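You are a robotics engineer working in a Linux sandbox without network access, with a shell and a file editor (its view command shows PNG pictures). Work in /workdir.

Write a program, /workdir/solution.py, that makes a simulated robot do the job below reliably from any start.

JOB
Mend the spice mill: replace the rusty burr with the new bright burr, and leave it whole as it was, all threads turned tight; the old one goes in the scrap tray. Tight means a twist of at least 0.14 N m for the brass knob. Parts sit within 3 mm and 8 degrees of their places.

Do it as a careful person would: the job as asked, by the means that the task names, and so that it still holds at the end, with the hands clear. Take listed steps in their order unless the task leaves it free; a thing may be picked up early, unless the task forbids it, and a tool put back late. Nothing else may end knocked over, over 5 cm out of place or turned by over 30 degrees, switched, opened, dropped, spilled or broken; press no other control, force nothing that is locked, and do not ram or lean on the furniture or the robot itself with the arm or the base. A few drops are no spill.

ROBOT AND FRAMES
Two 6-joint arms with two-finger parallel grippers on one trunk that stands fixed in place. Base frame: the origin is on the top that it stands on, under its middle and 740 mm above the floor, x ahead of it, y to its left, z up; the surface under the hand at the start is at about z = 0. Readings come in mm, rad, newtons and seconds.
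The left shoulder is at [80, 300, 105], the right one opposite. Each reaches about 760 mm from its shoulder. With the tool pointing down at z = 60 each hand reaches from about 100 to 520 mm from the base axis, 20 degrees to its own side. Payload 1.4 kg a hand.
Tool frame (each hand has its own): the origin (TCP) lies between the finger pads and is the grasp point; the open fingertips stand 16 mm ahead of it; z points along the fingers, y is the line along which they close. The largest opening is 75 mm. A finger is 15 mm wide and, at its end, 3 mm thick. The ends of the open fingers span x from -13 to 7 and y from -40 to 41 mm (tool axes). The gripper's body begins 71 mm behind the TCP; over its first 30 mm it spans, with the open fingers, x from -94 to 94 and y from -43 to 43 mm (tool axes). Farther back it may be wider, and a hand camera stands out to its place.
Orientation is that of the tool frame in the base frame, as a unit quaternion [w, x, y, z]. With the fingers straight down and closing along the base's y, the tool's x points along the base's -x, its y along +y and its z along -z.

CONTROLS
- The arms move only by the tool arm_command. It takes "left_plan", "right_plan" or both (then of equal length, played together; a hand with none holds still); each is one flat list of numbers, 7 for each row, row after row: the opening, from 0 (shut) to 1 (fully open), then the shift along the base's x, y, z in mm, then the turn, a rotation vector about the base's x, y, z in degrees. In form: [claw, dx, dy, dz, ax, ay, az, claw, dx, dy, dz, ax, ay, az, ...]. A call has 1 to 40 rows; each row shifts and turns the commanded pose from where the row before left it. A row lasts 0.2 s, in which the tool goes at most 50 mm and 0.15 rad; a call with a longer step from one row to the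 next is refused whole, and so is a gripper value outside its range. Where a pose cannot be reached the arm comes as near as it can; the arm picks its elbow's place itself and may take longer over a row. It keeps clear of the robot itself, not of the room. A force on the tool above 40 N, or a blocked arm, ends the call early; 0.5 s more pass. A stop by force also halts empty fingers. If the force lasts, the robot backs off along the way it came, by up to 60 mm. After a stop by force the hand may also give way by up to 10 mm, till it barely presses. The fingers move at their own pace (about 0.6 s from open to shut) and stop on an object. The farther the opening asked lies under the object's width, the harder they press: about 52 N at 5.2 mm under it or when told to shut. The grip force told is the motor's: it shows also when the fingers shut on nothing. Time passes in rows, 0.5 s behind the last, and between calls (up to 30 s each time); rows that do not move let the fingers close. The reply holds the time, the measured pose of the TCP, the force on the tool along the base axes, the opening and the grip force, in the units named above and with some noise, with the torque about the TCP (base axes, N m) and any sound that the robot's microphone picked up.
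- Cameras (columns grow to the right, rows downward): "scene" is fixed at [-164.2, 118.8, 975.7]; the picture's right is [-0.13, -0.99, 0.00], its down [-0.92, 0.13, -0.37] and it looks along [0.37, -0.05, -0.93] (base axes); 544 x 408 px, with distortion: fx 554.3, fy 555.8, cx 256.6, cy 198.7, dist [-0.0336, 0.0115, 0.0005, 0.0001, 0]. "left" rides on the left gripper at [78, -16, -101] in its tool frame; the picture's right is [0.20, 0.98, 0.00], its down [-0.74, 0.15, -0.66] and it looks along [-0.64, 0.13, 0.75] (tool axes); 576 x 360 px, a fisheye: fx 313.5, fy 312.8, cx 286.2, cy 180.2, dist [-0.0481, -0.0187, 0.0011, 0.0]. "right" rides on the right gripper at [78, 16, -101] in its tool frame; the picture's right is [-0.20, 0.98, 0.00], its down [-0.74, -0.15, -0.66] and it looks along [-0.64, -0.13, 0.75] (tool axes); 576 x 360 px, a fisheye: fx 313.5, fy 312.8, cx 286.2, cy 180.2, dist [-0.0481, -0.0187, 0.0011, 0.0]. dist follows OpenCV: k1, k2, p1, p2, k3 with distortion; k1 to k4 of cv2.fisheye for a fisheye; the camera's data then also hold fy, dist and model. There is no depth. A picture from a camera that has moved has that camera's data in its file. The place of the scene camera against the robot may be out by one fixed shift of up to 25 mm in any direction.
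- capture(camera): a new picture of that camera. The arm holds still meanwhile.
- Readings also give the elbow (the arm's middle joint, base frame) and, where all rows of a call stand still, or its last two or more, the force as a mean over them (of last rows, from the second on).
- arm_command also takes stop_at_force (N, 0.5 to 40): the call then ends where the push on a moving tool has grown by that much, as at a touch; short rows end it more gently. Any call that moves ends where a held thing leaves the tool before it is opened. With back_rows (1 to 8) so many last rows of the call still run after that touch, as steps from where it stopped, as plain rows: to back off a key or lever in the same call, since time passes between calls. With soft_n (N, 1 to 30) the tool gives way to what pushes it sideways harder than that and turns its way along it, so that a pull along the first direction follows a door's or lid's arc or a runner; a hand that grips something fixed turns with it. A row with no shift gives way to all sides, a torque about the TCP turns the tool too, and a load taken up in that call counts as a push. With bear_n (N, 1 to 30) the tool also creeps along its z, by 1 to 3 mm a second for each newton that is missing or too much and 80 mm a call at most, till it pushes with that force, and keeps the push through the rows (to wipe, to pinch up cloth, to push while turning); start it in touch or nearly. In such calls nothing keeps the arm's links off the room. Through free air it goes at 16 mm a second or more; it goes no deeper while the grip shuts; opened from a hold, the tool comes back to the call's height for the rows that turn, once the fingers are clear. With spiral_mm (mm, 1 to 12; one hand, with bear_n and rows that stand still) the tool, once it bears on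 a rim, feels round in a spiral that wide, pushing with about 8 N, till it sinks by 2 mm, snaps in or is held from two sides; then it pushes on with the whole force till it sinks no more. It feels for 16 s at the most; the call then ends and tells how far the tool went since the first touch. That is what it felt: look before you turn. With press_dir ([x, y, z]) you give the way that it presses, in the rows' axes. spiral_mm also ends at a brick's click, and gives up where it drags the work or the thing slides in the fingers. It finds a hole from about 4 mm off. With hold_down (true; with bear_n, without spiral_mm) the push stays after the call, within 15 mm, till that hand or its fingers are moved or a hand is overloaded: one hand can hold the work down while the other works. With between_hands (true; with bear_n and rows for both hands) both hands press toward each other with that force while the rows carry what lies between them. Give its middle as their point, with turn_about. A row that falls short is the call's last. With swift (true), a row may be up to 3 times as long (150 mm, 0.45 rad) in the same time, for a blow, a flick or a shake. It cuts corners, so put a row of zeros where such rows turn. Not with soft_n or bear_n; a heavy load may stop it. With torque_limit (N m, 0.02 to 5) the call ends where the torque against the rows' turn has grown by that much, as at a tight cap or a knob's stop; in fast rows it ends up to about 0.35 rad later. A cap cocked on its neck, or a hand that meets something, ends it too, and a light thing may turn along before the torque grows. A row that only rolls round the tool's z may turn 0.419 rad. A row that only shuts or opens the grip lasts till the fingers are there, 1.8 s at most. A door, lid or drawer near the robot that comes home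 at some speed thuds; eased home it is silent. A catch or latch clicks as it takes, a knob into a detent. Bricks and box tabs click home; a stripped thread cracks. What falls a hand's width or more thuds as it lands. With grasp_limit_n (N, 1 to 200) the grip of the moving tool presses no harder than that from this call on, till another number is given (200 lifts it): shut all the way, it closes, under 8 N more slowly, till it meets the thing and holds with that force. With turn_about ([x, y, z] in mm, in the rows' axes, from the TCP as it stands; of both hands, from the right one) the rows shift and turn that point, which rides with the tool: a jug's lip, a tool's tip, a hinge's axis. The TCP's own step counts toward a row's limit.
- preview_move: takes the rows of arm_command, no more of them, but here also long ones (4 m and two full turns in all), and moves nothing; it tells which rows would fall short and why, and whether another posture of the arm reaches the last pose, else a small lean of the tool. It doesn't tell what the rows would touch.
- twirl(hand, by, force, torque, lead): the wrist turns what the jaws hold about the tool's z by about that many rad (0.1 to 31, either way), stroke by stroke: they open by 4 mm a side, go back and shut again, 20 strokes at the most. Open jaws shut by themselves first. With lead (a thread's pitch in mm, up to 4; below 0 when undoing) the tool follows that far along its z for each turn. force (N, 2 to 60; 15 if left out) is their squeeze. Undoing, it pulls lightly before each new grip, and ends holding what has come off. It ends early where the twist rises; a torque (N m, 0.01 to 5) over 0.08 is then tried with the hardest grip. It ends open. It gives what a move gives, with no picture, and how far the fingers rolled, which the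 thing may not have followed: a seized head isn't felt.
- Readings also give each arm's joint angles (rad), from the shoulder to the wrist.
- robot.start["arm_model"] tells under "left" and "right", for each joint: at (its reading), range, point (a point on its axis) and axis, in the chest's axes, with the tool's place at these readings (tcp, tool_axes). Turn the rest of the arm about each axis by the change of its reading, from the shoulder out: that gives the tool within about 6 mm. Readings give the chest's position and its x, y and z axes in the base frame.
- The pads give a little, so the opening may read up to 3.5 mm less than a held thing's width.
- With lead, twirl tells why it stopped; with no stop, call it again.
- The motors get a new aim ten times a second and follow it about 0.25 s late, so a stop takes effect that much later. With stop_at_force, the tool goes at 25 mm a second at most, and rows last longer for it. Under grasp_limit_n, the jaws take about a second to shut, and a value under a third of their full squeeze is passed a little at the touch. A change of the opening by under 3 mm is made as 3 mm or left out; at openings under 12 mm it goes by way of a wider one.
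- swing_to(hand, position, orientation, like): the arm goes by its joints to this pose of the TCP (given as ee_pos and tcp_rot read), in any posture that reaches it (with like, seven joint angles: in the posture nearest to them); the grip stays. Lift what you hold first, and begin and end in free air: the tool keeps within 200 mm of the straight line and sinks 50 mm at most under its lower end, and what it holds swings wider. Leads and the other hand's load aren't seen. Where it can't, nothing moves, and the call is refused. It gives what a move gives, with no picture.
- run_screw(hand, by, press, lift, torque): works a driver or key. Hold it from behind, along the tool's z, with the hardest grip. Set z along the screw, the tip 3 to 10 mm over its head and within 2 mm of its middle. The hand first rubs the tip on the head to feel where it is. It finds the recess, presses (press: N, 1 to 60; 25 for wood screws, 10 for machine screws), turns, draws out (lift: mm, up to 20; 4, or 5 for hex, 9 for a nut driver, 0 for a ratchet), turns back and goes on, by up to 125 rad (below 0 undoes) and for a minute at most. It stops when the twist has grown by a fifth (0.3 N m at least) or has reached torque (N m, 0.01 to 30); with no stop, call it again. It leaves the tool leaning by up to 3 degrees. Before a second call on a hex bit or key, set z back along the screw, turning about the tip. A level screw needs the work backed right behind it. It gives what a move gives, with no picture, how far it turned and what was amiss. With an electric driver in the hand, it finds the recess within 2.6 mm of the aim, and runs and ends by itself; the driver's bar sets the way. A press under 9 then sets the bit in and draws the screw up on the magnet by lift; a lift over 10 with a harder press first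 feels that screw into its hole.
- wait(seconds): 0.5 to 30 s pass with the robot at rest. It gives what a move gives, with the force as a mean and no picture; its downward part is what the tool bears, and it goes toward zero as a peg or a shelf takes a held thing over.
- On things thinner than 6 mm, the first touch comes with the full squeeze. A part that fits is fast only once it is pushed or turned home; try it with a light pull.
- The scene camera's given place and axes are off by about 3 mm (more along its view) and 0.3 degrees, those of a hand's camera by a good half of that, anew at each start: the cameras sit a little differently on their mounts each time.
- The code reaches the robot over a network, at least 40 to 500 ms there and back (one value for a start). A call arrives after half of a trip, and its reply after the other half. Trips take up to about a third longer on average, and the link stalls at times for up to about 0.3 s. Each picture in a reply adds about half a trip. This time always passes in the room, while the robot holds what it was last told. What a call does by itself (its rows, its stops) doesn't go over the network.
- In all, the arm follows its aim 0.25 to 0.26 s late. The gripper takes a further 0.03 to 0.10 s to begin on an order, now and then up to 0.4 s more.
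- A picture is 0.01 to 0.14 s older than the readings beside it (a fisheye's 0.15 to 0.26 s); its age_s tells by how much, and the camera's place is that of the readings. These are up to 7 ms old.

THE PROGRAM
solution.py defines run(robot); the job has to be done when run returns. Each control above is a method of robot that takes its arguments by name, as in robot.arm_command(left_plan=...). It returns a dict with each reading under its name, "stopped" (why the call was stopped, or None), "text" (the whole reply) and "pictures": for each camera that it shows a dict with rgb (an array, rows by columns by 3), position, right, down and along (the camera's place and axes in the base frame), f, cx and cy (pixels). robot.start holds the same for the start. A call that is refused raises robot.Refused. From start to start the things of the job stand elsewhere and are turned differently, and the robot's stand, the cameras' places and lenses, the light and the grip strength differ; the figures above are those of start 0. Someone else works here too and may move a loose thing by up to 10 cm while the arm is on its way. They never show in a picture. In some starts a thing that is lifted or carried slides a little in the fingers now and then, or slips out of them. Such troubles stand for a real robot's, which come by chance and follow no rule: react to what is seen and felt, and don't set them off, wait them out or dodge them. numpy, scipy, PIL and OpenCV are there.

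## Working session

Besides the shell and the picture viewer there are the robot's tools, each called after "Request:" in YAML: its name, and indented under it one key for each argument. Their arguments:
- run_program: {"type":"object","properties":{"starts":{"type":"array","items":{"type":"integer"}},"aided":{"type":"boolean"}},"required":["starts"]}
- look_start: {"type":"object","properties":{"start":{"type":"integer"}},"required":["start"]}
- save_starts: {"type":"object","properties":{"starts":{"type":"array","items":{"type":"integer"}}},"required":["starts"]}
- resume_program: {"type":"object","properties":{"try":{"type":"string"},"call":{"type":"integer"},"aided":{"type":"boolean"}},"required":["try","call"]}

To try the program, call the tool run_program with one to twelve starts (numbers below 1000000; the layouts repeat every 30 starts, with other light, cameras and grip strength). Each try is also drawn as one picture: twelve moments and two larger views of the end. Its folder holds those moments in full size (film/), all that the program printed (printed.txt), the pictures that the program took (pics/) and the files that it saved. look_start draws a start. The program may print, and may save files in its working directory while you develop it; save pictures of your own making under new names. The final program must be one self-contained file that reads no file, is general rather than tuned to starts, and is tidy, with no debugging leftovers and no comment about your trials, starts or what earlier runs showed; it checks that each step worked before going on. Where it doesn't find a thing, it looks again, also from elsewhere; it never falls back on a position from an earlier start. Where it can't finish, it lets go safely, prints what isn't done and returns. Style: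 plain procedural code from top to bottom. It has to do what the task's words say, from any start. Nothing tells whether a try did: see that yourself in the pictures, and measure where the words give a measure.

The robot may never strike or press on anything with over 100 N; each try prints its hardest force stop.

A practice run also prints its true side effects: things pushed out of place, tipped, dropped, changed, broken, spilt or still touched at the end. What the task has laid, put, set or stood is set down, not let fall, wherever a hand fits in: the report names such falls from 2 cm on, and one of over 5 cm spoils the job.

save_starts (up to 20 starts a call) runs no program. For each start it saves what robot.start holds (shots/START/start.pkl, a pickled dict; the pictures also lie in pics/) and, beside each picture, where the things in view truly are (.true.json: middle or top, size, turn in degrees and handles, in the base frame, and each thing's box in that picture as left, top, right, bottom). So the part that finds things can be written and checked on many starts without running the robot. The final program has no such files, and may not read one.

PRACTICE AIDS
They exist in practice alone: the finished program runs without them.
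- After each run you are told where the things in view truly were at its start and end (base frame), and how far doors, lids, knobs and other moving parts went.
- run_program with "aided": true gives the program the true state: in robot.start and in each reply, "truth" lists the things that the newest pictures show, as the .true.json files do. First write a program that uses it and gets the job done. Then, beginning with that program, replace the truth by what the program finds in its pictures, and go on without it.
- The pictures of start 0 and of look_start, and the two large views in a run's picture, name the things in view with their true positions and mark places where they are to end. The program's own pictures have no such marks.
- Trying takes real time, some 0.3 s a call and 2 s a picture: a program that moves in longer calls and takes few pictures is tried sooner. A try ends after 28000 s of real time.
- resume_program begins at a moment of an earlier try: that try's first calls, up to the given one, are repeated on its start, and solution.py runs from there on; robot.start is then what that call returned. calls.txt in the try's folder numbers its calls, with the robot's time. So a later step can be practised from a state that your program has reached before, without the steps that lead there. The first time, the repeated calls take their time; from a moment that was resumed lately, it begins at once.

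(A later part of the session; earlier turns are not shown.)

```bash
cd /workdir && cat dev/c_shapes.py dev/d_vision.py
```

```text
# ---------------------------------------------------------------- shapes, as unions of convex solids

def solid(points):
    points = np.asarray(points, float)
    return SimpleNamespace(corners=points, planes=np.unique(ConvexHull(points).equations.round(5), axis=0),
                           mark=np.ptp(points, axis=0).min() < 0.1)


def turned(*profile, at=(0, 0)):
    """A solid of revolution from (radius, height) pairs."""
    a = np.arange(36) * np.pi / 18
    return solid(np.vstack([np.c_[at[0] + r * np.cos(a), at[1] + r * np.sin(a), np.full(36, z)]
                            for r, z in profile]))


def block(xs, ys, zs):
    return solid([(x, y, z) for x in xs for y in ys for z in zs])


def ring(radius, z):
    """A mark: an edge that lies on a face."""
    return turned((radius, z - 0.01), (radius, z))


def square(half, z, longer=0):
    return block((-half - longer, half + longer), (-half, half), (z - 0.01, z))


def placed(shape, T):
    out = []
    for piece in shape:
        normals = piece.planes[:, :3] @ T[:3, :3].T
        out.append(SimpleNamespace(corners=apply(T, piece.corners), mark=piece.mark,
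                                   planes=np.c_[normals, piece.planes[:, 3] - normals @ T[:3, 3]]))
    return out


def scatter(shape):
    """Points on and in a shape's pieces."""
    corners = [piece.corners if len(piece.corners) <= 8 else piece.corners[::6] for piece in shape if not piece.mark]
    points = [(c[:, None] + (c - c[:, None]) * t).reshape(-1, 3) for c in corners for t in (0.25, 0.5)]
    return np.unique(np.vstack(points).round(1), axis=0)


def gripper(gap):
    """Both fingers, then the body, in the tool's axes."""
    tip = np.array([[5.8, 0.1, 15.6], [6.4, 2.7, 15.7], [-4.6, 0.1, 15.6], [-4.6, 2.1, 15.6]])
    knee = np.array([[6.7, 7.5, -12.1], [6.7, 0.4, -12.1], [-17.8, 0.1, 1.1], [-17.8, 4.1, 1.1]])
    root = np.array([[7.3, 20.7, -45.2], [7, 22, -55], [7, 2, -55], [-52, 2.1, -41.1], [-52, 14, -41.1]])
    fingers = [solid((np.vstack(part) + (0, gap / 2, 0)) * (1, side, 1))
               for side in (1, -1) for part in ((tip, knee), (knee, root))]
    return fingers + [block((-90, 10), (-62, 62), (-100, -52))]


def hand_points(gap):
    """Points all over the hand, in the tool's axes: fingers, palm, wrist and camera."""
    webs = [solid([(x, side * (gap / 2 + y), z) for x, z in ((8, -57), (8, -42), (-50, -35), (-95, -57))
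                   for y in (0, 30)]) for side in (1, -1)]
    return scatter(gripper(gap)[:4] + webs + [block((-95, 9), (-44, 44), (-100, -57)),
                                             block((-85, 0), (-45, 45), (-215, -100)),
                                             block((64, 100), (-32, 32), (-126, -88))])


# The mill's frame lies on its axis, level with the rim; its spout points along -x.
RIM = 78.0
MILL = placed([turned((46, 0), (46, 4.3), (28, 12)), turned((28, 12), (27.5, 42.5)),
               turned((27.5, 42.5), (52, 74.7), (52, 78)), ring(48, 78), block((-12, 12), (-64, 64), (0, 4.2)),
               solid([(x, y, z) for x, z in ((-25, 24.4), (-57.4, 11.2), (-28.8, 33.5), (-61.1, 20.3))
                      for y in (-12.2, 12.2)])], shift(z=-RIM))
HOLLOW_MILL = MILL[:2] + MILL[4:] + [
    solid([(r * np.cos(a), r * np.sin(a), z - RIM) for r, z in ((23, 43), (27.5, 43), (52, 74.7), (52, 78), (48, 78))
           for a in np.radians([first, first + 20])]) for first in range(0, 360, 20)]
# The loose parts' frames lie on their axes, at their feet.
KNOB = [turned((14.9, 6), (14.9, 16.5), (13.3, 20)), turned((10, 0), (10, 6)), ring(13.1, 20), ring(4.35, 20),
        ring(9.9, 0), ring(4.35, 0), ring(14.8, 6)]
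CRANK = [block((-14, 14), (-14, 14), (0, 8.2)), block((14, 77), (-6.8, 6.8), (0, 4.8)), square(7.7, 8.2),
         turned((5.2, 4.8), (11.9, 22.3), (11.9, 35), (4.8, 41), at=(70, 0))]
BURR = [turned((17.2, 0), (17.2, 5.5), (11.6, 24)), turned((11.1, 24), (11.1, 62)),
        block((-7.5, 7.5), (-7.5, 7.5), (62, 71.5)), ring(4.5, 71.5), square(7.4, 71.5), ring(11.1, 62), square(7.6, 62)]
SHAFT = [turned((3.9, 42 - RIM), (3.9, 126 - RIM))]
TRAY = [square(46, 4.1, 15), square(49, 25, 15), block((-65, 65), (-50, -45), (0, 25)), block((-65, 65), (45, 50), (0, 25)),
        block((-65, -60), (-50, 50), (0, 25)), block((60, 65), (-50, 50), (0, 25))]
TRUNK = [turned((52, 0), (52, 40), (36, 110)), turned((24, 110), (24, 600))] + [
    piece for y in (300, -300) for piece in (block((22, 98), (y - 102, y + 102), (0, 12)), turned((52, 12), (52, 140), at=(60, y)))]
SHOULDERS = [turned((70, 0), (70, 150), at=(60, y)) for y in (300, -300)]
BURR_SEAT, CRANK_SEAT, KNOB_SEAT, SHAFT_TIP, TRAY_FLOOR = 42.0, 104.0, 114.0, 126.0, 4.0


def grip(point, width, is_round=True, across=False):
    """A place for the fingers: they close along its frame's y, or anyhow about its z where it is round."""
    return SimpleNamespace(T=frame(rot([np.pi / 2 * across, 0, 0]), point), width=width, is_round=is_round)


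def new_thing(name, parts, seat, grips, spare_grips, rests):
    """A loose part of the mill.

    parts: (shape, colour cue) pairs; seat: the height of its foot in the mill;
    spare_grips: those that only serve to get it out of a narrow place;
    rests: the turns (degrees) from upright in which it stays lying.
    """
    shape = [piece for part in parts for piece in part[0]]
    points = scatter(shape)
    return SimpleNamespace(name=name, parts=parts, shape=shape, points=points, middle=(points.min(0) + points.max(0)) / 2,
                           seat=seat, grips=grips, spare_grips=spare_grips,
                           rests=[frame(rot(np.radians(turn))) for turn in [(0, 0, 0), *rests]],
                           T=None, mounted=False, last_seen=None, in_hand=None, grip=None, width=None)


def new_things():
    burr = BURR_SEAT, [grip((0, 0, 48), 22), grip((0, 0, 57), 22)], [grip((0, 0, 5), 34), grip((0, 0, 34), 22)], [(0, 96.5, 0)]
    return SimpleNamespace(
        knob=new_thing("knob", [(KNOB, "brass")], KNOB_SEAT, [grip((0, 0, 12), 30)], [grip((0, 0, 10), 20, False, True)],
                       [(0, 90, 0), (0, 180, 0)]),
        crank=new_thing("crank", [(CRANK[:3], "black"), (CRANK[3:], "wood")], CRANK_SEAT,
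                        [grip((0, 0, 4), 28, False), grip((70, 0, 29), 24)],
                        [grip((0, 0, 4), 8, False, True), grip((36, 0, 2.4), 14, False)],
                        [(92, 0, 0), (-92, 0, 0), (0, -157.5, 0)]),
        rusty=new_thing("rusty burr", [(BURR, "rust")], *burr),
        bright=new_thing("bright burr", [(BURR, None)], *burr))


def resting(thing, attitude, spot):
    """The frame of a thing that lies in that attitude with its middle over spot."""
    turn = frame(attitude[:3, :3])
    x, y, _ = apply(turn, thing.middle)
    return shift(*spot - np.array([x, y, apply(turn, thing.points)[:, 2].min()])) @ turn


def settled(thing, T, floor):
    """Where a thing comes to rest that is let go at T, close above the height floor."""
    turn = min((tilt(rest) - tilt(T) for rest in thing.rests), key=abs)
    attitude = frame(rot(unit(np.cross(UP, T[:3, 2])) * np.radians(turn))) @ T
    return resting(thing, attitude, np.r_[apply(T, thing.middle)[:2], floor])


# ---------------------------------------------------------------- pictures

def project(view, points):
    """Pixels of points that are given in the camera's axes."""
    lens, k = view.lens, view.lens["dist"]
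    x, y, z = points[..., 0], points[..., 1], points[..., 2]
    if lens["model"] == "fisheye":
        r = np.hypot(x, y) + 1e-9
        t = np.arctan2(r, z)
        s = t * (1 + k[0] * t ** 2 + k[1] * t ** 4 + k[2] * t ** 6 + k[3] * t ** 8) / r
        u, v = x * s, y * s
    else:
        x, y = x / z, y / z
        r2 = x * x + y * y
        s = 1 + k[0] * r2 + k[1] * r2 ** 2 + k[4] * r2 ** 3
        u = x * s + 2 * k[2] * x * y + k[3] * (r2 + 2 * x * x)
        v = y * s + 2 * k[3] * x * y + k[2] * (r2 + 2 * y * y)
    return np.stack([lens["f"] * u + lens["cx"], lens["fy"] * v + lens["cy"]], -1)


def pixels(view, points):
    return project(view, apply(inv(view.camera), points))


def sight_lines(view, uv):
    """Unit directions, in the base axes, of the lines of sight through pixels."""
    lens = view.lens
    K = np.array([[lens["f"], 0, lens["cx"]], [0, lens["fy"], lens["cy"]], [0, 0, 1]])
    undistort = cv2.fisheye.undistortPoints if lens["model"] == "fisheye" else cv2.undistortPoints
    flat = undistort(np.asarray(uv, float).reshape(-1, 1, 2), K, np.array(lens["dist"], float)).reshape(-1, 2)
    return unit(np.c_[flat, np.ones(len(flat))]) @ view.camera[:3, :3].T


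def at_height(view, uv, z):
    lines, eye = sight_lines(view, uv), view.camera[:3, 3]
    return eye + lines * ((z - eye[2]) / np.minimum(lines[:, 2:], -1e-3))


def lookup(image, uv):
    uv = np.asarray(uv, np.float32)
    flat = uv.reshape(-1, uv.shape[-2], 2)
    out = np.concatenate([cv2.remap(image, flat[k:k + 30000], None, cv2.INTER_LINEAR, borderMode=cv2.BORDER_REPLICATE)
                          for k in range(0, len(flat), 30000)])
    return out.reshape(uv.shape[:-1] + image.shape[2:])


def in_picture(view, uv, margin=4):
    height, width = view.rgb.shape[:2]
    inside = (uv[..., 0] > margin) & (uv[..., 0] < width - margin) & (uv[..., 1] > margin) & (uv[..., 1] < height - margin)
    if view.lens["model"] == "fisheye":
        inside &= np.hypot(uv[..., 0] - view.lens["cx"], uv[..., 1] - view.lens["cy"]) < 290
    return inside


def entry(piece, eye, points, grow):
    """How far along the way from eye to each point the grown piece begins (inf where it is missed)."""
    start = piece.planes[:, :3] @ eye + piece.planes[:, 3] - grow
    slope = (points - eye) @ piece.planes[:, :3].T
    with np.errstate(divide="ignore", invalid="ignore"):
        t = -start / slope
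    enter, leave = np.where(slope < 0, t, 0).max(1), np.where(slope >= 0, t, np.inf).min(1)
    return np.where(enter < leave, enter, np.inf)


def visible(view, points, pieces):
    """Which of points the picture shows, past the fingers and pieces."""
    uv = pixels(view, points)
    shown = in_picture(view, uv) & (lookup(view.free.astype(np.float32), uv[:, None])[:, 0] > 0.5)
    for piece in pieces:
        if not piece.mark:
            shown[shown] = entry(piece, view.camera[:3, 3], points[shown], 0.0) > 1
    return shown


def outline(view, shape, T, others=(), spacing=2.0):
    """Visible points of the contours of a shape at T: in its own axes, as pixels, with outward normals."""
    to_camera, eye = inv(view.camera) @ T, apply(inv(T), view.camera[:3, 3])
    points, along, owner = [], [], []
    for k, piece in enumerate(shape):
        seen = apply(to_camera, piece.corners)
        flat = view.lens["f"] * seen[:, :2] / np.maximum(seen[:, 2:], 5)
        loop = cv2.convexHull(flat.astype(np.float32), returnPoints=False).ravel()
        loop = np.r_[loop, loop[0]]
        run = np.r_[0, np.cumsum(np.linalg.norm(np.diff(project(view, seen[loop]), axis=0), axis=1) + 1e-6)]
        stops = np.arange(min(spacing, run[-1]) / 2, run[-1], spacing)
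        edge = np.searchsorted(run, stops) - 1
        way = np.diff(piece.corners[loop], axis=0)[edge]
        points.append(piece.corners[loop[edge]] + way * ((stops - run[edge]) / np.diff(run)[edge])[:, None])
        along.append(unit(way))
        owner.append(np.full(len(stops), k))
    points, along, owner = np.vstack(points), np.vstack(along), np.concatenate(owner)
    uv = project(view, apply(to_camera, points))
    shown, outer = in_picture(view, uv) & (apply(to_camera, points)[:, 2] > 10), np.ones(len(points), bool)
    marks = np.array([piece.mark for piece in shape])[owner]
    for k, piece in enumerate(shape):
        if not piece.mark:
            depth = np.where(owner == k, np.inf, entry(piece, eye, points, np.where(marks, -0.3, 0.4)[:, None]))
            shown &= depth > 1
            outer &= np.isinf(depth) & ~marks
    for piece in others:
        if not piece.mark:
            shown &= entry(piece, view.camera[:3, 3], apply(T, points), 1.0) > 1
    tangent = unit(project(view, apply(to_camera, points + 0.1 * along)) - uv)
    return SimpleNamespace(points=points[shown], uv=uv[shown], normals=np.c_[tangent[:, 1], -tangent[:, 0]][shown],
                           outer=outer[shown])


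def outlines(view, parts, T, others, spacing):
    """The colour cue and the outline of each of parts, (shape, cue) pairs, that shows."""
    for k, (shape, cue) in enumerate(parts):
        around = [piece for j, part in enumerate(parts) if j != k for piece in placed(part[0], T)]
        line = outline(view, shape, T, [*others, *around], spacing)
        if len(line.uv):
            yield cue, line


def cue_edges(cue, uv, normals, reach):
    """For each contour point: where, along its normal, the cue drops most, and by how much."""
    s = np.arange(-reach - 3, reach + 3.1, 0.5)
    total = np.cumsum(lookup(cue, uv[:, None] + normals[:, None] * s[:, None]), axis=1)
    drop, s = (2 * total[:, 6:-6] - total[:, :-12] - total[:, 12:]) / 6, s[6:-6] + 0.25
    best = np.argmax(drop * np.exp(-(s / reach) ** 2 / 4), axis=1)
    return s[best], drop[np.arange(len(best)), best]


def colour_edges(rgb, uv, normals):
    """For each contour point: the nearby step in colour, to a fraction of a pixel, and its size."""
    s = np.arange(-3.5, 3.6, 0.25)
    line = lookup(rgb, uv[:, None] + normals[:, None] * s[:, None])
    step = line[:, 2:8].mean(1) - line[:, -8:-2].mean(1)
    level, s = np.einsum("nsk,nk->ns", line, unit(step)), s[2:-2]
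    slope = np.maximum(level[:, :-4] - level[:, 4:], 0)
    peak = s[np.argmax(slope * np.exp(-s * s / 8), axis=1)]
    slope = np.maximum(slope - 0.4 * slope.max(1, keepdims=True), 0) * (np.abs(s - peak[:, None]) < 1.6)
    return (slope * s).sum(1) / (slope.sum(1) + 1e-9), np.linalg.norm(step, axis=1)


def edge_gradient(view, T, points, normals):
    """How each contour point moves along its normal as the shape at T shifts and turns."""
    to_camera, world = inv(view.camera), apply(T, points)
    uv = project(view, apply(to_camera, world))
    slope = np.stack([((project(view, apply(to_camera, world + 0.01 * e)) - uv) * normals).sum(1) * 100
                      for e in np.eye(3)], 1)
    return uv, np.c_[slope, np.cross(world - T[:3, 3], slope)]


def ramp(x, low, high):
    return np.clip((x - low) / (high - low), 0, 1).astype(np.float32)


def cover(view, pieces):
    """The pixels that pieces take up, with a narrow border."""
    mask = np.zeros(view.rgb.shape[:2], np.uint8)
    for piece in pieces:
        points = apply(inv(view.camera), scatter([piece])) if not piece.mark else np.zeros((0, 3))
        points = points[unit(points)[:, 2] > 0.3]
        if len(points) > 2:
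            cv2.fillConvexPoly(mask, cv2.convexHull(project(view, points).astype(np.int32)), 1)
    return cv2.dilate(mask, np.ones((7, 7))) > 0


def new_view(picture, camera, hidden):
    """A picture with its colours judged against the table's, which fills most of it."""
    view = SimpleNamespace(lens=picture, rgb=picture["rgb"].astype(np.float32), camera=camera, hidden=hidden)
    height, width = view.rgb.shape[:2]
    grid = np.stack(np.meshgrid(np.arange(width), np.arange(height)), -1)
    view.free = ~cover(view, hidden) & in_picture(view, grid, 0)
    spots = grid[::6, ::6][view.free[::6, ::6]]
    ground = at_height(view, spots, 0)
    near = np.hypot(ground[:, 0] - 150, ground[:, 1] / 2) < 250
    spots = spots[near] if near.sum() > 200 else spots
    logs = np.log(cv2.GaussianBlur(view.rgb, (0, 0), 0.7) + 8)
    channels = np.dstack([logs.mean(2), logs[..., 0] - logs[..., 1], logs[..., 1] - logs[..., 2]])
    light, red, yellow = np.moveaxis(channels - np.median(channels[spots[:, 1], spots[:, 0]], axis=0), 2, 0)
    view.light, view.red, view.yellow = light, red, yellow
    view.cues = {"red": (0.6 * ramp(red, 0.06, 0.18) + 0.4 * ramp(red, 0.18, 0.45)) * ramp(yellow, 0.45, 0.2)
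                 * ramp(red - yellow, 0, 0.1),
                 "brass": ramp(yellow, 0.3, 0.6),
                 "rust": ramp(red, 0.2, 0.35) * ramp(yellow, 0.08, 0.18) * ramp(yellow, 0.65, 0.5),
                 "wood": ramp(yellow, 0.05, 0.12) * ramp(red, 0.02, 0.06) * ramp(light, -0.4, -0.1),
                 "tin": ramp(red, -0.02, -0.05) * ramp(yellow, 0.04, 0.0) * ramp(light, -1.0, -0.7),
                 "paper": np.max([ramp(yellow, -0.025, -0.05), ramp(light, 0.25, 0.4), ramp(red, 0.06, 0.12)], axis=0),
                 "black": ramp(light, -0.6, -1.0) * ramp(red, 0.35, 0.15) * ramp(yellow, 0.45, 0.25)}
    return view


def fit(view, parts, T, spread, reaches, others=()):
    """Moves the frame T of parts, (shape, cue) pairs, till their contours lie on the picture's edges.

    spread is how far T may be out (mm, degrees); reaches (pixels) are the searches, from wide to fine.
    """
    first, prior = T, np.diag(1 / np.r_[spread[:3], np.radians(spread[3:])] ** 2)
    for reach in reaches:
        points, normals, targets, weights = [], [], [], []
        for cue, line in outlines(view, parts, T, [*view.hidden, *others], 2.0 if reach < 6 else 4.0):
            if cue is None or reach < 3:
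                offset, contrast = colour_edges(view.rgb, line.uv, line.normals)
                weight = ramp(contrast, 4, 25)
            else:
                offset, drop = cue_edges(view.cues[cue], line.uv, line.normals, reach)
                weight = ramp(drop, 0.2, 0.5) * line.outer
            points.append(line.points)
            normals.append(line.normals)
            targets.append(line.uv + line.normals * offset[:, None])
            weights.append(weight)
        if not points:
            return SimpleNamespace(T=first, information=prior, count=0, support=0.0)
        points, normals, targets, weights = map(np.concatenate, (points, normals, targets, weights))
        noise = max(0.5, reach / 4)
        for _ in range(4):
            uv, J = edge_gradient(view, T, points, normals)
            miss = ((targets - uv) * normals).sum(1)
            w = weights / (1 + (miss / noise) ** 2) / (2 * noise) ** 2
            information = J.T @ (J * w[:, None]) + prior
            T = displaced(T, np.linalg.solve(information, J.T @ (w * miss) - prior @ difference(first, T)))
    return SimpleNamespace(T=T, information=information, count=len(miss),
                           support=float(np.mean((np.abs(miss) < 1.5 * noise) & (weights > 0.2))))


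def edge_strength(view, mask=True, grow=1):
    """For eight directions, stacked one under the other: how clearly the colour changes that way at each pixel."""
    logs = np.log(cv2.GaussianBlur(view.rgb, (0, 0), 0.9) + 25)
    gx, gy = (cv2.Sobel(logs, cv2.CV_32F, *order, scale=1 / 8) for order in ((1, 0), (0, 1)))
    layers = []
    for a in np.arange(8) * np.pi / 8:
        across, along = (np.linalg.norm(gx * float(np.cos(b)) + gy * float(np.sin(b)), axis=2) for b in (a, a + np.pi / 2))
        layers.append(np.sqrt(ramp(across - along, 0.004, 0.08)) * (view.free & mask))
    return cv2.dilate(np.vstack(layers), np.ones((grow, grow)))


def likeness(view, strength, parts, T, shifts=np.zeros((1, 3)), others=()):
    """How well parts, moved from T by each of shifts, suit the picture's edges and colours."""
    to_camera, total, count = inv(view.camera), np.zeros(len(shifts)), 8
    for cue, line in outlines(view, parts, T, others, 4.0):
        seen = apply(to_camera @ T, line.points) + (shifts @ to_camera[:3, :3].T)[:, None]
        uv = project(view, seen.astype(np.float32))
        layer = np.round(np.arctan2(line.normals[:, 1], line.normals[:, 0]) * 8 / np.pi) % 8
        score = lookup(strength, uv + np.c_[0 * layer, layer * view.rgb.shape[0]])
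        if cue:
            inside, outside = (lookup(view.cues[cue], uv + side * line.normals) for side in (-3, 3))
            score = 0.6 * score + 0.4 * np.where(line.outer, inside - outside, np.maximum(inside, outside))
        total, count = total + (score * in_picture(view, uv)).sum(1), count + len(line.uv)
    return total / count


def convincing(parts):
    """The likeness from which on parts count as seen; edges alone must suit better than edges and colour."""
    return 0.45 if parts[0][1] else 0.6


def slide(view, parts, T, span, others=()):
    """Shifts T across the line of sight, by up to span pixels, to where the parts' contours suit their cues best."""
    steps = np.arange(-span, span + 1, 2)
    shifts = np.stack(np.meshgrid(steps, steps), -1).reshape(-1, 1, 2)
    score = -1e-3 * np.linalg.norm(shifts[:, 0], axis=1)
    for shape, cue in parts:
        line = outline(view, shape, T, others, 5.0)
        uv, out = line.uv[line.outer], line.normals[line.outer] * 3
        if cue and len(uv):
            image = cv2.blur(view.cues[cue] * view.free, (3, 3))
            score += (lookup(image, uv - out + shifts) - lookup(image, uv + out + shifts)).sum(1)
    eye = view.camera[:3, 3]
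    line = sight_lines(view, pixels(view, T[:3, 3]) + shifts[np.argmax(score)])[0]
    return frame(T[:3, :3], eye + line * np.linalg.norm(T[:3, 3] - eye)), score.max()
```

```bash
cd /workdir && cat dev/e_plan.py
```

```text
# ---------------------------------------------------------------- keeping clear

REST = np.radians([-25.0, -36.0, 112.0, 80.0, 90.0, 0.0])
TRAVEL_MARGIN = 16.0


def on_mill(job, z, yaw=0.0):
    """A frame on the mill's axis at height z."""
    return shift(*job.mill[:2, 3], z) @ spin(yaw)


def nearest_arm(job):
    return min(job.arms, key=lambda arm: distance(arm, job.mill[:3, 3]))


def placed_things(job, but=()):
    """The pieces of all parts whose places are known and that are not in a hand."""
    left_out = [*but, *(arm.load for arm in job.arms)]
    return [piece for thing in vars(job.things).values() if thing.T is not None and not any(thing is other for other in left_out)
            for piece in placed(thing.shape, thing.T)]


def standing_about(job, but=()):
    return placed_things(job, but) + ([] if job.tray is None else placed(TRAY, job.tray))


def lost(job):
    return [thing for thing in vars(job.things).values() if thing.T is None]


def leaning(footprint):
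    """The room that is left to something which stands on footprint and leans away from the robot."""
    return solid([(x + back, y, z) for x, y in footprint for back, z in ((0, 0), (180, 500), (800, 0), (800, 500))])


def obstacles(job, but=(), mill=MILL + SHAFT):
    """What the hand must not touch."""
    pieces = standing_about(job, but) + TRUNK + SHOULDERS + job.unknown + job.background
    if lost(job) or job.tray is None:
        pieces.append(UNSEEN)
    return bundle(pieces if job.mill is None else pieces + placed(mill, job.mill))


def bundle(pieces):
    planes = [piece.planes for piece in pieces if not piece.mark]
    return np.vstack(planes).astype(np.float32), np.cumsum([0] + [len(p) for p in planes[:-1]])


def clearances(scene, points):
    """How far points stay from each piece of the scene."""
    planes, firsts = scene
    return np.maximum.reduceat(planes[:, :3] @ points.T.astype(np.float32) + planes[:, 3:], firsts).min(1)


def clearance(scene, points):
    return clearances(scene, points).min()


def moving_points(arm):
    points = hand_points(arm.opening if arm.load is None else arm.gap)
    return points if arm.load is None else np.vstack([points, apply(arm.load.in_hand, arm.load.points)])


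def route(job, arm, goal, detours=0):
    """A joint path to the angles goal: up as far as needed, across and down; None if there is no free one.

    With detours, so many other postures are tried on the way, and the ends of the path may lie in narrow places.
    """
    scene, points = obstacles(job), moving_points(arm)

    def column(q, height):
        T = pose(arm, q)
        rise = height - T[2, 3]
        return [q] + ((trace(arm, between(T, shift(z=rise) @ T), q, give=60) or []) if rise > 5 else [])

    def gaps(q):
        moved = apply(pose(arm, q), points)
        return np.r_[clearances(scene, moved), moved[:, 2].min()]

    def across(stops, margins):
        path = [q for a, b in zip(stops, stops[1:]) for q in np.linspace(a, b, int(np.abs(b - a).max() / 0.09) + 2)[1:]]
        return path if all(np.all(gaps(q) > margins) for q in path[::3] + path[1::3] + path[2::3]) else None

    for height in (0, 80, 120, 160, 195, 230, 270):
        up, down = column(arm.q, height), column(goal, height)[::-1]
        path = across([up[-1], down[0]], np.full(1, TRAVEL_MARGIN)) if gaps(up[-1]).min() > TRAVEL_MARGIN else None
        if path:
            return up[1:] + path + down
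    for height in (195, 160, 230) if detours else ():
        up, down = column(arm.q, height), column(goal, height)[::-1]
        margins = np.min([gaps(up[-1]) - 1, gaps(down[0]) - 1], axis=0).clip(-12, TRAVEL_MARGIN)
        stops = sorted(arm.lookouts, key=lambda q: np.linalg.norm(q - up[-1]) + np.linalg.norm(q - down[0]))
        for stop in [up[-1]] + stops[:8 * detours:8]:
            path = across([up[-1], stop, down[0]], margins)
            if path:
                return up[1:] + path + down
    return None


def travel(job, arm, goal):
    """Takes the arm to the joint angles goal, once the other arm has made room."""
    for other in job.arms:
        if other is not arm and not other.resting:
            rest(job, other)
    lead_to(job, arm, goal)


def lead_to(job, arm, goal):
    arm.resting = False
    follow(arm, route(job, arm, goal, 100))


def rest(job, arm):
    lead_to(job, arm, REST)
    arm.resting = True


def go(job, arm, T, within=None, give=8.0):
    travel(job, arm, within_reach(arm, joints_for(arm, T, give=give)))
    if within:
        move(arm, T, within, give=give)


# ---------------------------------------------------------------- choosing grasps and places

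def grasps(thing, grips, leans):
    """Ways to take the thing with level jaws: the tool's frame G, its lean and the grip."""
    floor, tips = apply(thing.T, thing.points)[:, 2].min(), np.array([[x, 0, 16] for x in (-5, 7)])
    for grip in grips:
        T = thing.T @ grip.T
        if grip.is_round:
            yaws = np.arange(0, 360, 15) if abs(T[2, 2]) > 0.9 else heading(T[:3, 2]) + np.array([0, 180])
        else:
            yaws = heading(T[:3, 1]) + np.array([90, -90]) if abs(T[2, 1]) < 0.45 else []
        for yaw, lean in product(yaws, leans):
            G = tool_pose(T[:3, 3], yaw, lean)
            G = G @ shift(z=min(0, (floor + 0.5 - apply(G, tips)[:, 2].min()) / G[2, 2]))
            yield SimpleNamespace(G=G, lean=lean, grip=grip)
            if in_mill(thing):
                yield SimpleNamespace(G=G @ shift(z=-8), lean=lean, grip=grip)


def jaw_frame(in_hand, grip):
    """A frame, in the tool's axes, midway between the jaws at the grip: z is the grip's, y the jaws' line."""
    T = in_hand @ grip.T
    z = unit(T[:3, 2] * (1, 0, 1))
    return frame(np.c_[np.cross((0, 1, 0), z), (0, 1, 0), z], T[:3, 3] * (1, 0, 1))


def gripped(in_hand, grip):
    """A thing's frame in the hand once the jaws have squared it and drawn it to their middle."""
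    jaws = jaw_frame(in_hand, grip)
    return jaws @ spin(heading((inv(jaws) @ in_hand @ grip.T)[:3, 0])) @ inv(grip.T)


def backed(G):
    """Where the hand waits before it takes a thing at G, and after it has let go of it."""
    return G @ shift(z=-55)


def awkwardness(arm, G):
    """How far a tool frame is from the arm's easiest ones."""
    turn = wrap(heading(np.cross(G[:3, 1], UP)) - facing(arm, G[:3, 3]))
    return (turn / 70) ** 2 + ((distance(arm, G[:3, 3]) - 240) / 150) ** 2


def whim(job):
    """A cost by chance, so that what has just failed is tried in another way."""
    return job.failures * job.random.random()


@lru_cache
def open_hand(opening):
    return hand_points(opening)


def above_table(G):
    points = open_hand(50)
    return apply(G, points[points[:, 2] < -20])[:, 2].min() > 6


def hand_room(arm, scene, G, opening):
    """How far the open hand stays from everything at G and behind it; negative if it cannot get there."""
    room = clearance(scene, apply(G, open_hand(opening)))
    if room < 0 or not above_table(G) or joints_for(arm, G) is None or joints_for(arm, backed(G), give=12) is None:
        return -1.0
    return min(room, *(clearance(scene, apply(T, open_hand(opening))) for T in (G @ shift(z=-28), backed(G))))


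def choose_grasp(job, thing, grips, leans, serves, arms=None):
    """The best of the thing's grasps, with its arm, such that serves(arm, in_hand) holds; or None."""
    scene = obstacles(job, [thing] + mounted(job) * thing.mounted, [] if thing.mounted else HOLLOW_MILL + SHAFT)
    itself, best = bundle(placed(thing.shape, thing.T)), None
    options = [(awkwardness(arm, grasp.G) + abs(grasp.lean - leans[0]) / 25 + 0.02 * grasp.G[2, 3] + whim(job), arm, grasp)
               for arm in arms or job.arms for grasp in grasps(thing, grips, leans)]
    for cost, arm, grasp in sorted(options, key=lambda option: option[0]):
        if best and cost > best.cost:
            break
        opening = opening_for(thing, grasp.grip)
        room = hand_room(arm, scene, grasp.G, opening)
        cost += max(0, 22 - room) / 4
        if room > 0.5 and (best is None or cost < best.cost) and clearance(itself, apply(grasp.G, open_hand(opening))) > 1 \
                and serves(arm, gripped(inv(grasp.G) @ thing.T, grasp.grip)):
            best = SimpleNamespace(**vars(grasp), cost=cost, arm=arm)
    return best


def opening_for(thing, grip):
    return grip.width + (11 if in_mill(thing) else 20)


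def choose_shove(job, thing):
    """An arm, the frames in which its shut fingers begin and end a push that frees the thing, and the push; or None."""
    scene, itself = obstacles(job, but=[thing], mill=HOLLOW_MILL + SHAFT), bundle(placed(thing.shape, thing.T))
    points, hand, ways = apply(thing.T, thing.points), open_hand(0), []
    middle = np.r_[points[:, :2].mean(0), points[:, 2].min() + 1.5]
    for way in [length * spin(yaw)[:3, 0] for length in (30, 60) for yaw in range(0, 360, 20)]:
        gaps = [clearance(scene, points + part * way) for part in (0, 0.2, 0.5, 1)]
        remoteness = min(abs(distance(arm, middle + way) - 260) for arm in job.arms)
        if min(gaps) > min(gaps[0], 5) - 2:
            ways.append((remoteness / 5 - min(gaps[-1], 70) + 10 * whim(job), way))
    for _, way in sorted(ways, key=lambda option: option[0]):
        for arm in sorted(job.arms, key=lambda arm: distance(arm, middle)):
            for turn, lean in product((0, 30, -30, 60, -60, 90, -90), (0, 20, -20, 40, -33)):
                G = tool_pose(middle, facing(arm, middle) + turn, lean) @ shift(z=-16)
                starts = (shift(*-back * unit(way)) @ G for back in range(15, 70, 4))
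                first = next((T for T in starts if clearance(itself, apply(T, hand)) > 6), None)
                if first is not None and hand_room(arm, scene, first, 0) > 1:
                    last = shift(*way + 6 * unit(way)) @ first
                    if all(hand_room(arm, scene, T, 0) > 1 for T in between(first, last)):
                        return SimpleNamespace(arm=arm, first=first, last=last, way=way)
    return None


def in_mill(thing):
    """Whether a thing has fallen into the hopper or onto the mill."""
    return thing.T is not None and not thing.mounted and apply(thing.T, thing.middle)[2] > 48


def mounted(job):
    return [thing for thing in vars(job.things).values() if thing.mounted]


def can_lift(job, arm, in_hand, yaw, low, high):
    """Whether the arm can move a thing, held like this, along the mill's axis."""
    return all(joints_for(arm, on_mill(job, z, yaw) @ inv(in_hand)) is not None for z in (high, low))


def places(job, arm, thing, in_hand, spots, attitude):
    """Frames, the best first, for setting a held thing down in that attitude on one of spots, (cost, point) pairs."""
    if not above_table(resting(thing, attitude, spots[0][1]) @ inv(in_hand)):
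        return
    scene, options, waiting = obstacles(job, but=[thing]), [], []
    yaw = heading(np.cross((attitude @ inv(in_hand))[:3, 1], UP))
    for cost, spot in spots:
        for turn in range(-90, 91, 30):
            T = resting(thing, spin(facing(arm, spot) + turn - yaw) @ attitude, spot)
            options.append((cost + awkwardness(arm, T @ inv(in_hand)) + whim(job), T, spot))
    for cost, T, spot in sorted(options, key=lambda option: option[0]):
        while waiting and waiting[0][0] < cost:
            yield waiting.pop(0)[1]
        room = hand_room(arm, scene, T @ inv(in_hand), 50)
        if spot[2] == 0:
            room = min(room, clearance(scene, apply(T, thing.points)) - 20)
        if room > 4:
            insort(waiting, (cost + max(0, 25 - room) / 4, T), key=lambda option: option[0])
    yield from (T for _, T in waiting)


def free_spots(job, arm, thing):
    """Places on the table where a thing is out of the way, each with its cost, cheapest near the mill."""
    scene, worker = obstacles(job, but=[thing]), nearest_arm(job)
    loose = [other.T[:2, 3] for other in vars(job.things).values()
             if other is not thing and other.T is not None and not other.mounted]
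    spots = []
    for spot in table_grid(0, 25).reshape(-1, 3):
        room = clearance(scene, spot + [[0, 0, 10], [0, 0, 70]]) if 140 < distance(arm, spot) < 420 and spot[0] > 50 else 0
        if room > 35:
            crowding = sum(max(0, 140 - np.linalg.norm(spot[:2] - other)) for other in loose) + 3 * max(0, 70 - room)
            remoteness = np.linalg.norm(spot[:2] - job.mill[:2, 3]) / 2 + 2 * max(0, distance(worker, spot) - 360)
            spots.append(((crowding + remoteness) / 30, spot))
    if not spots:
        raise Trouble(f"there is no free place for the {thing.name}")
    return sorted(spots, key=lambda spot: spot[0])[:60]
```

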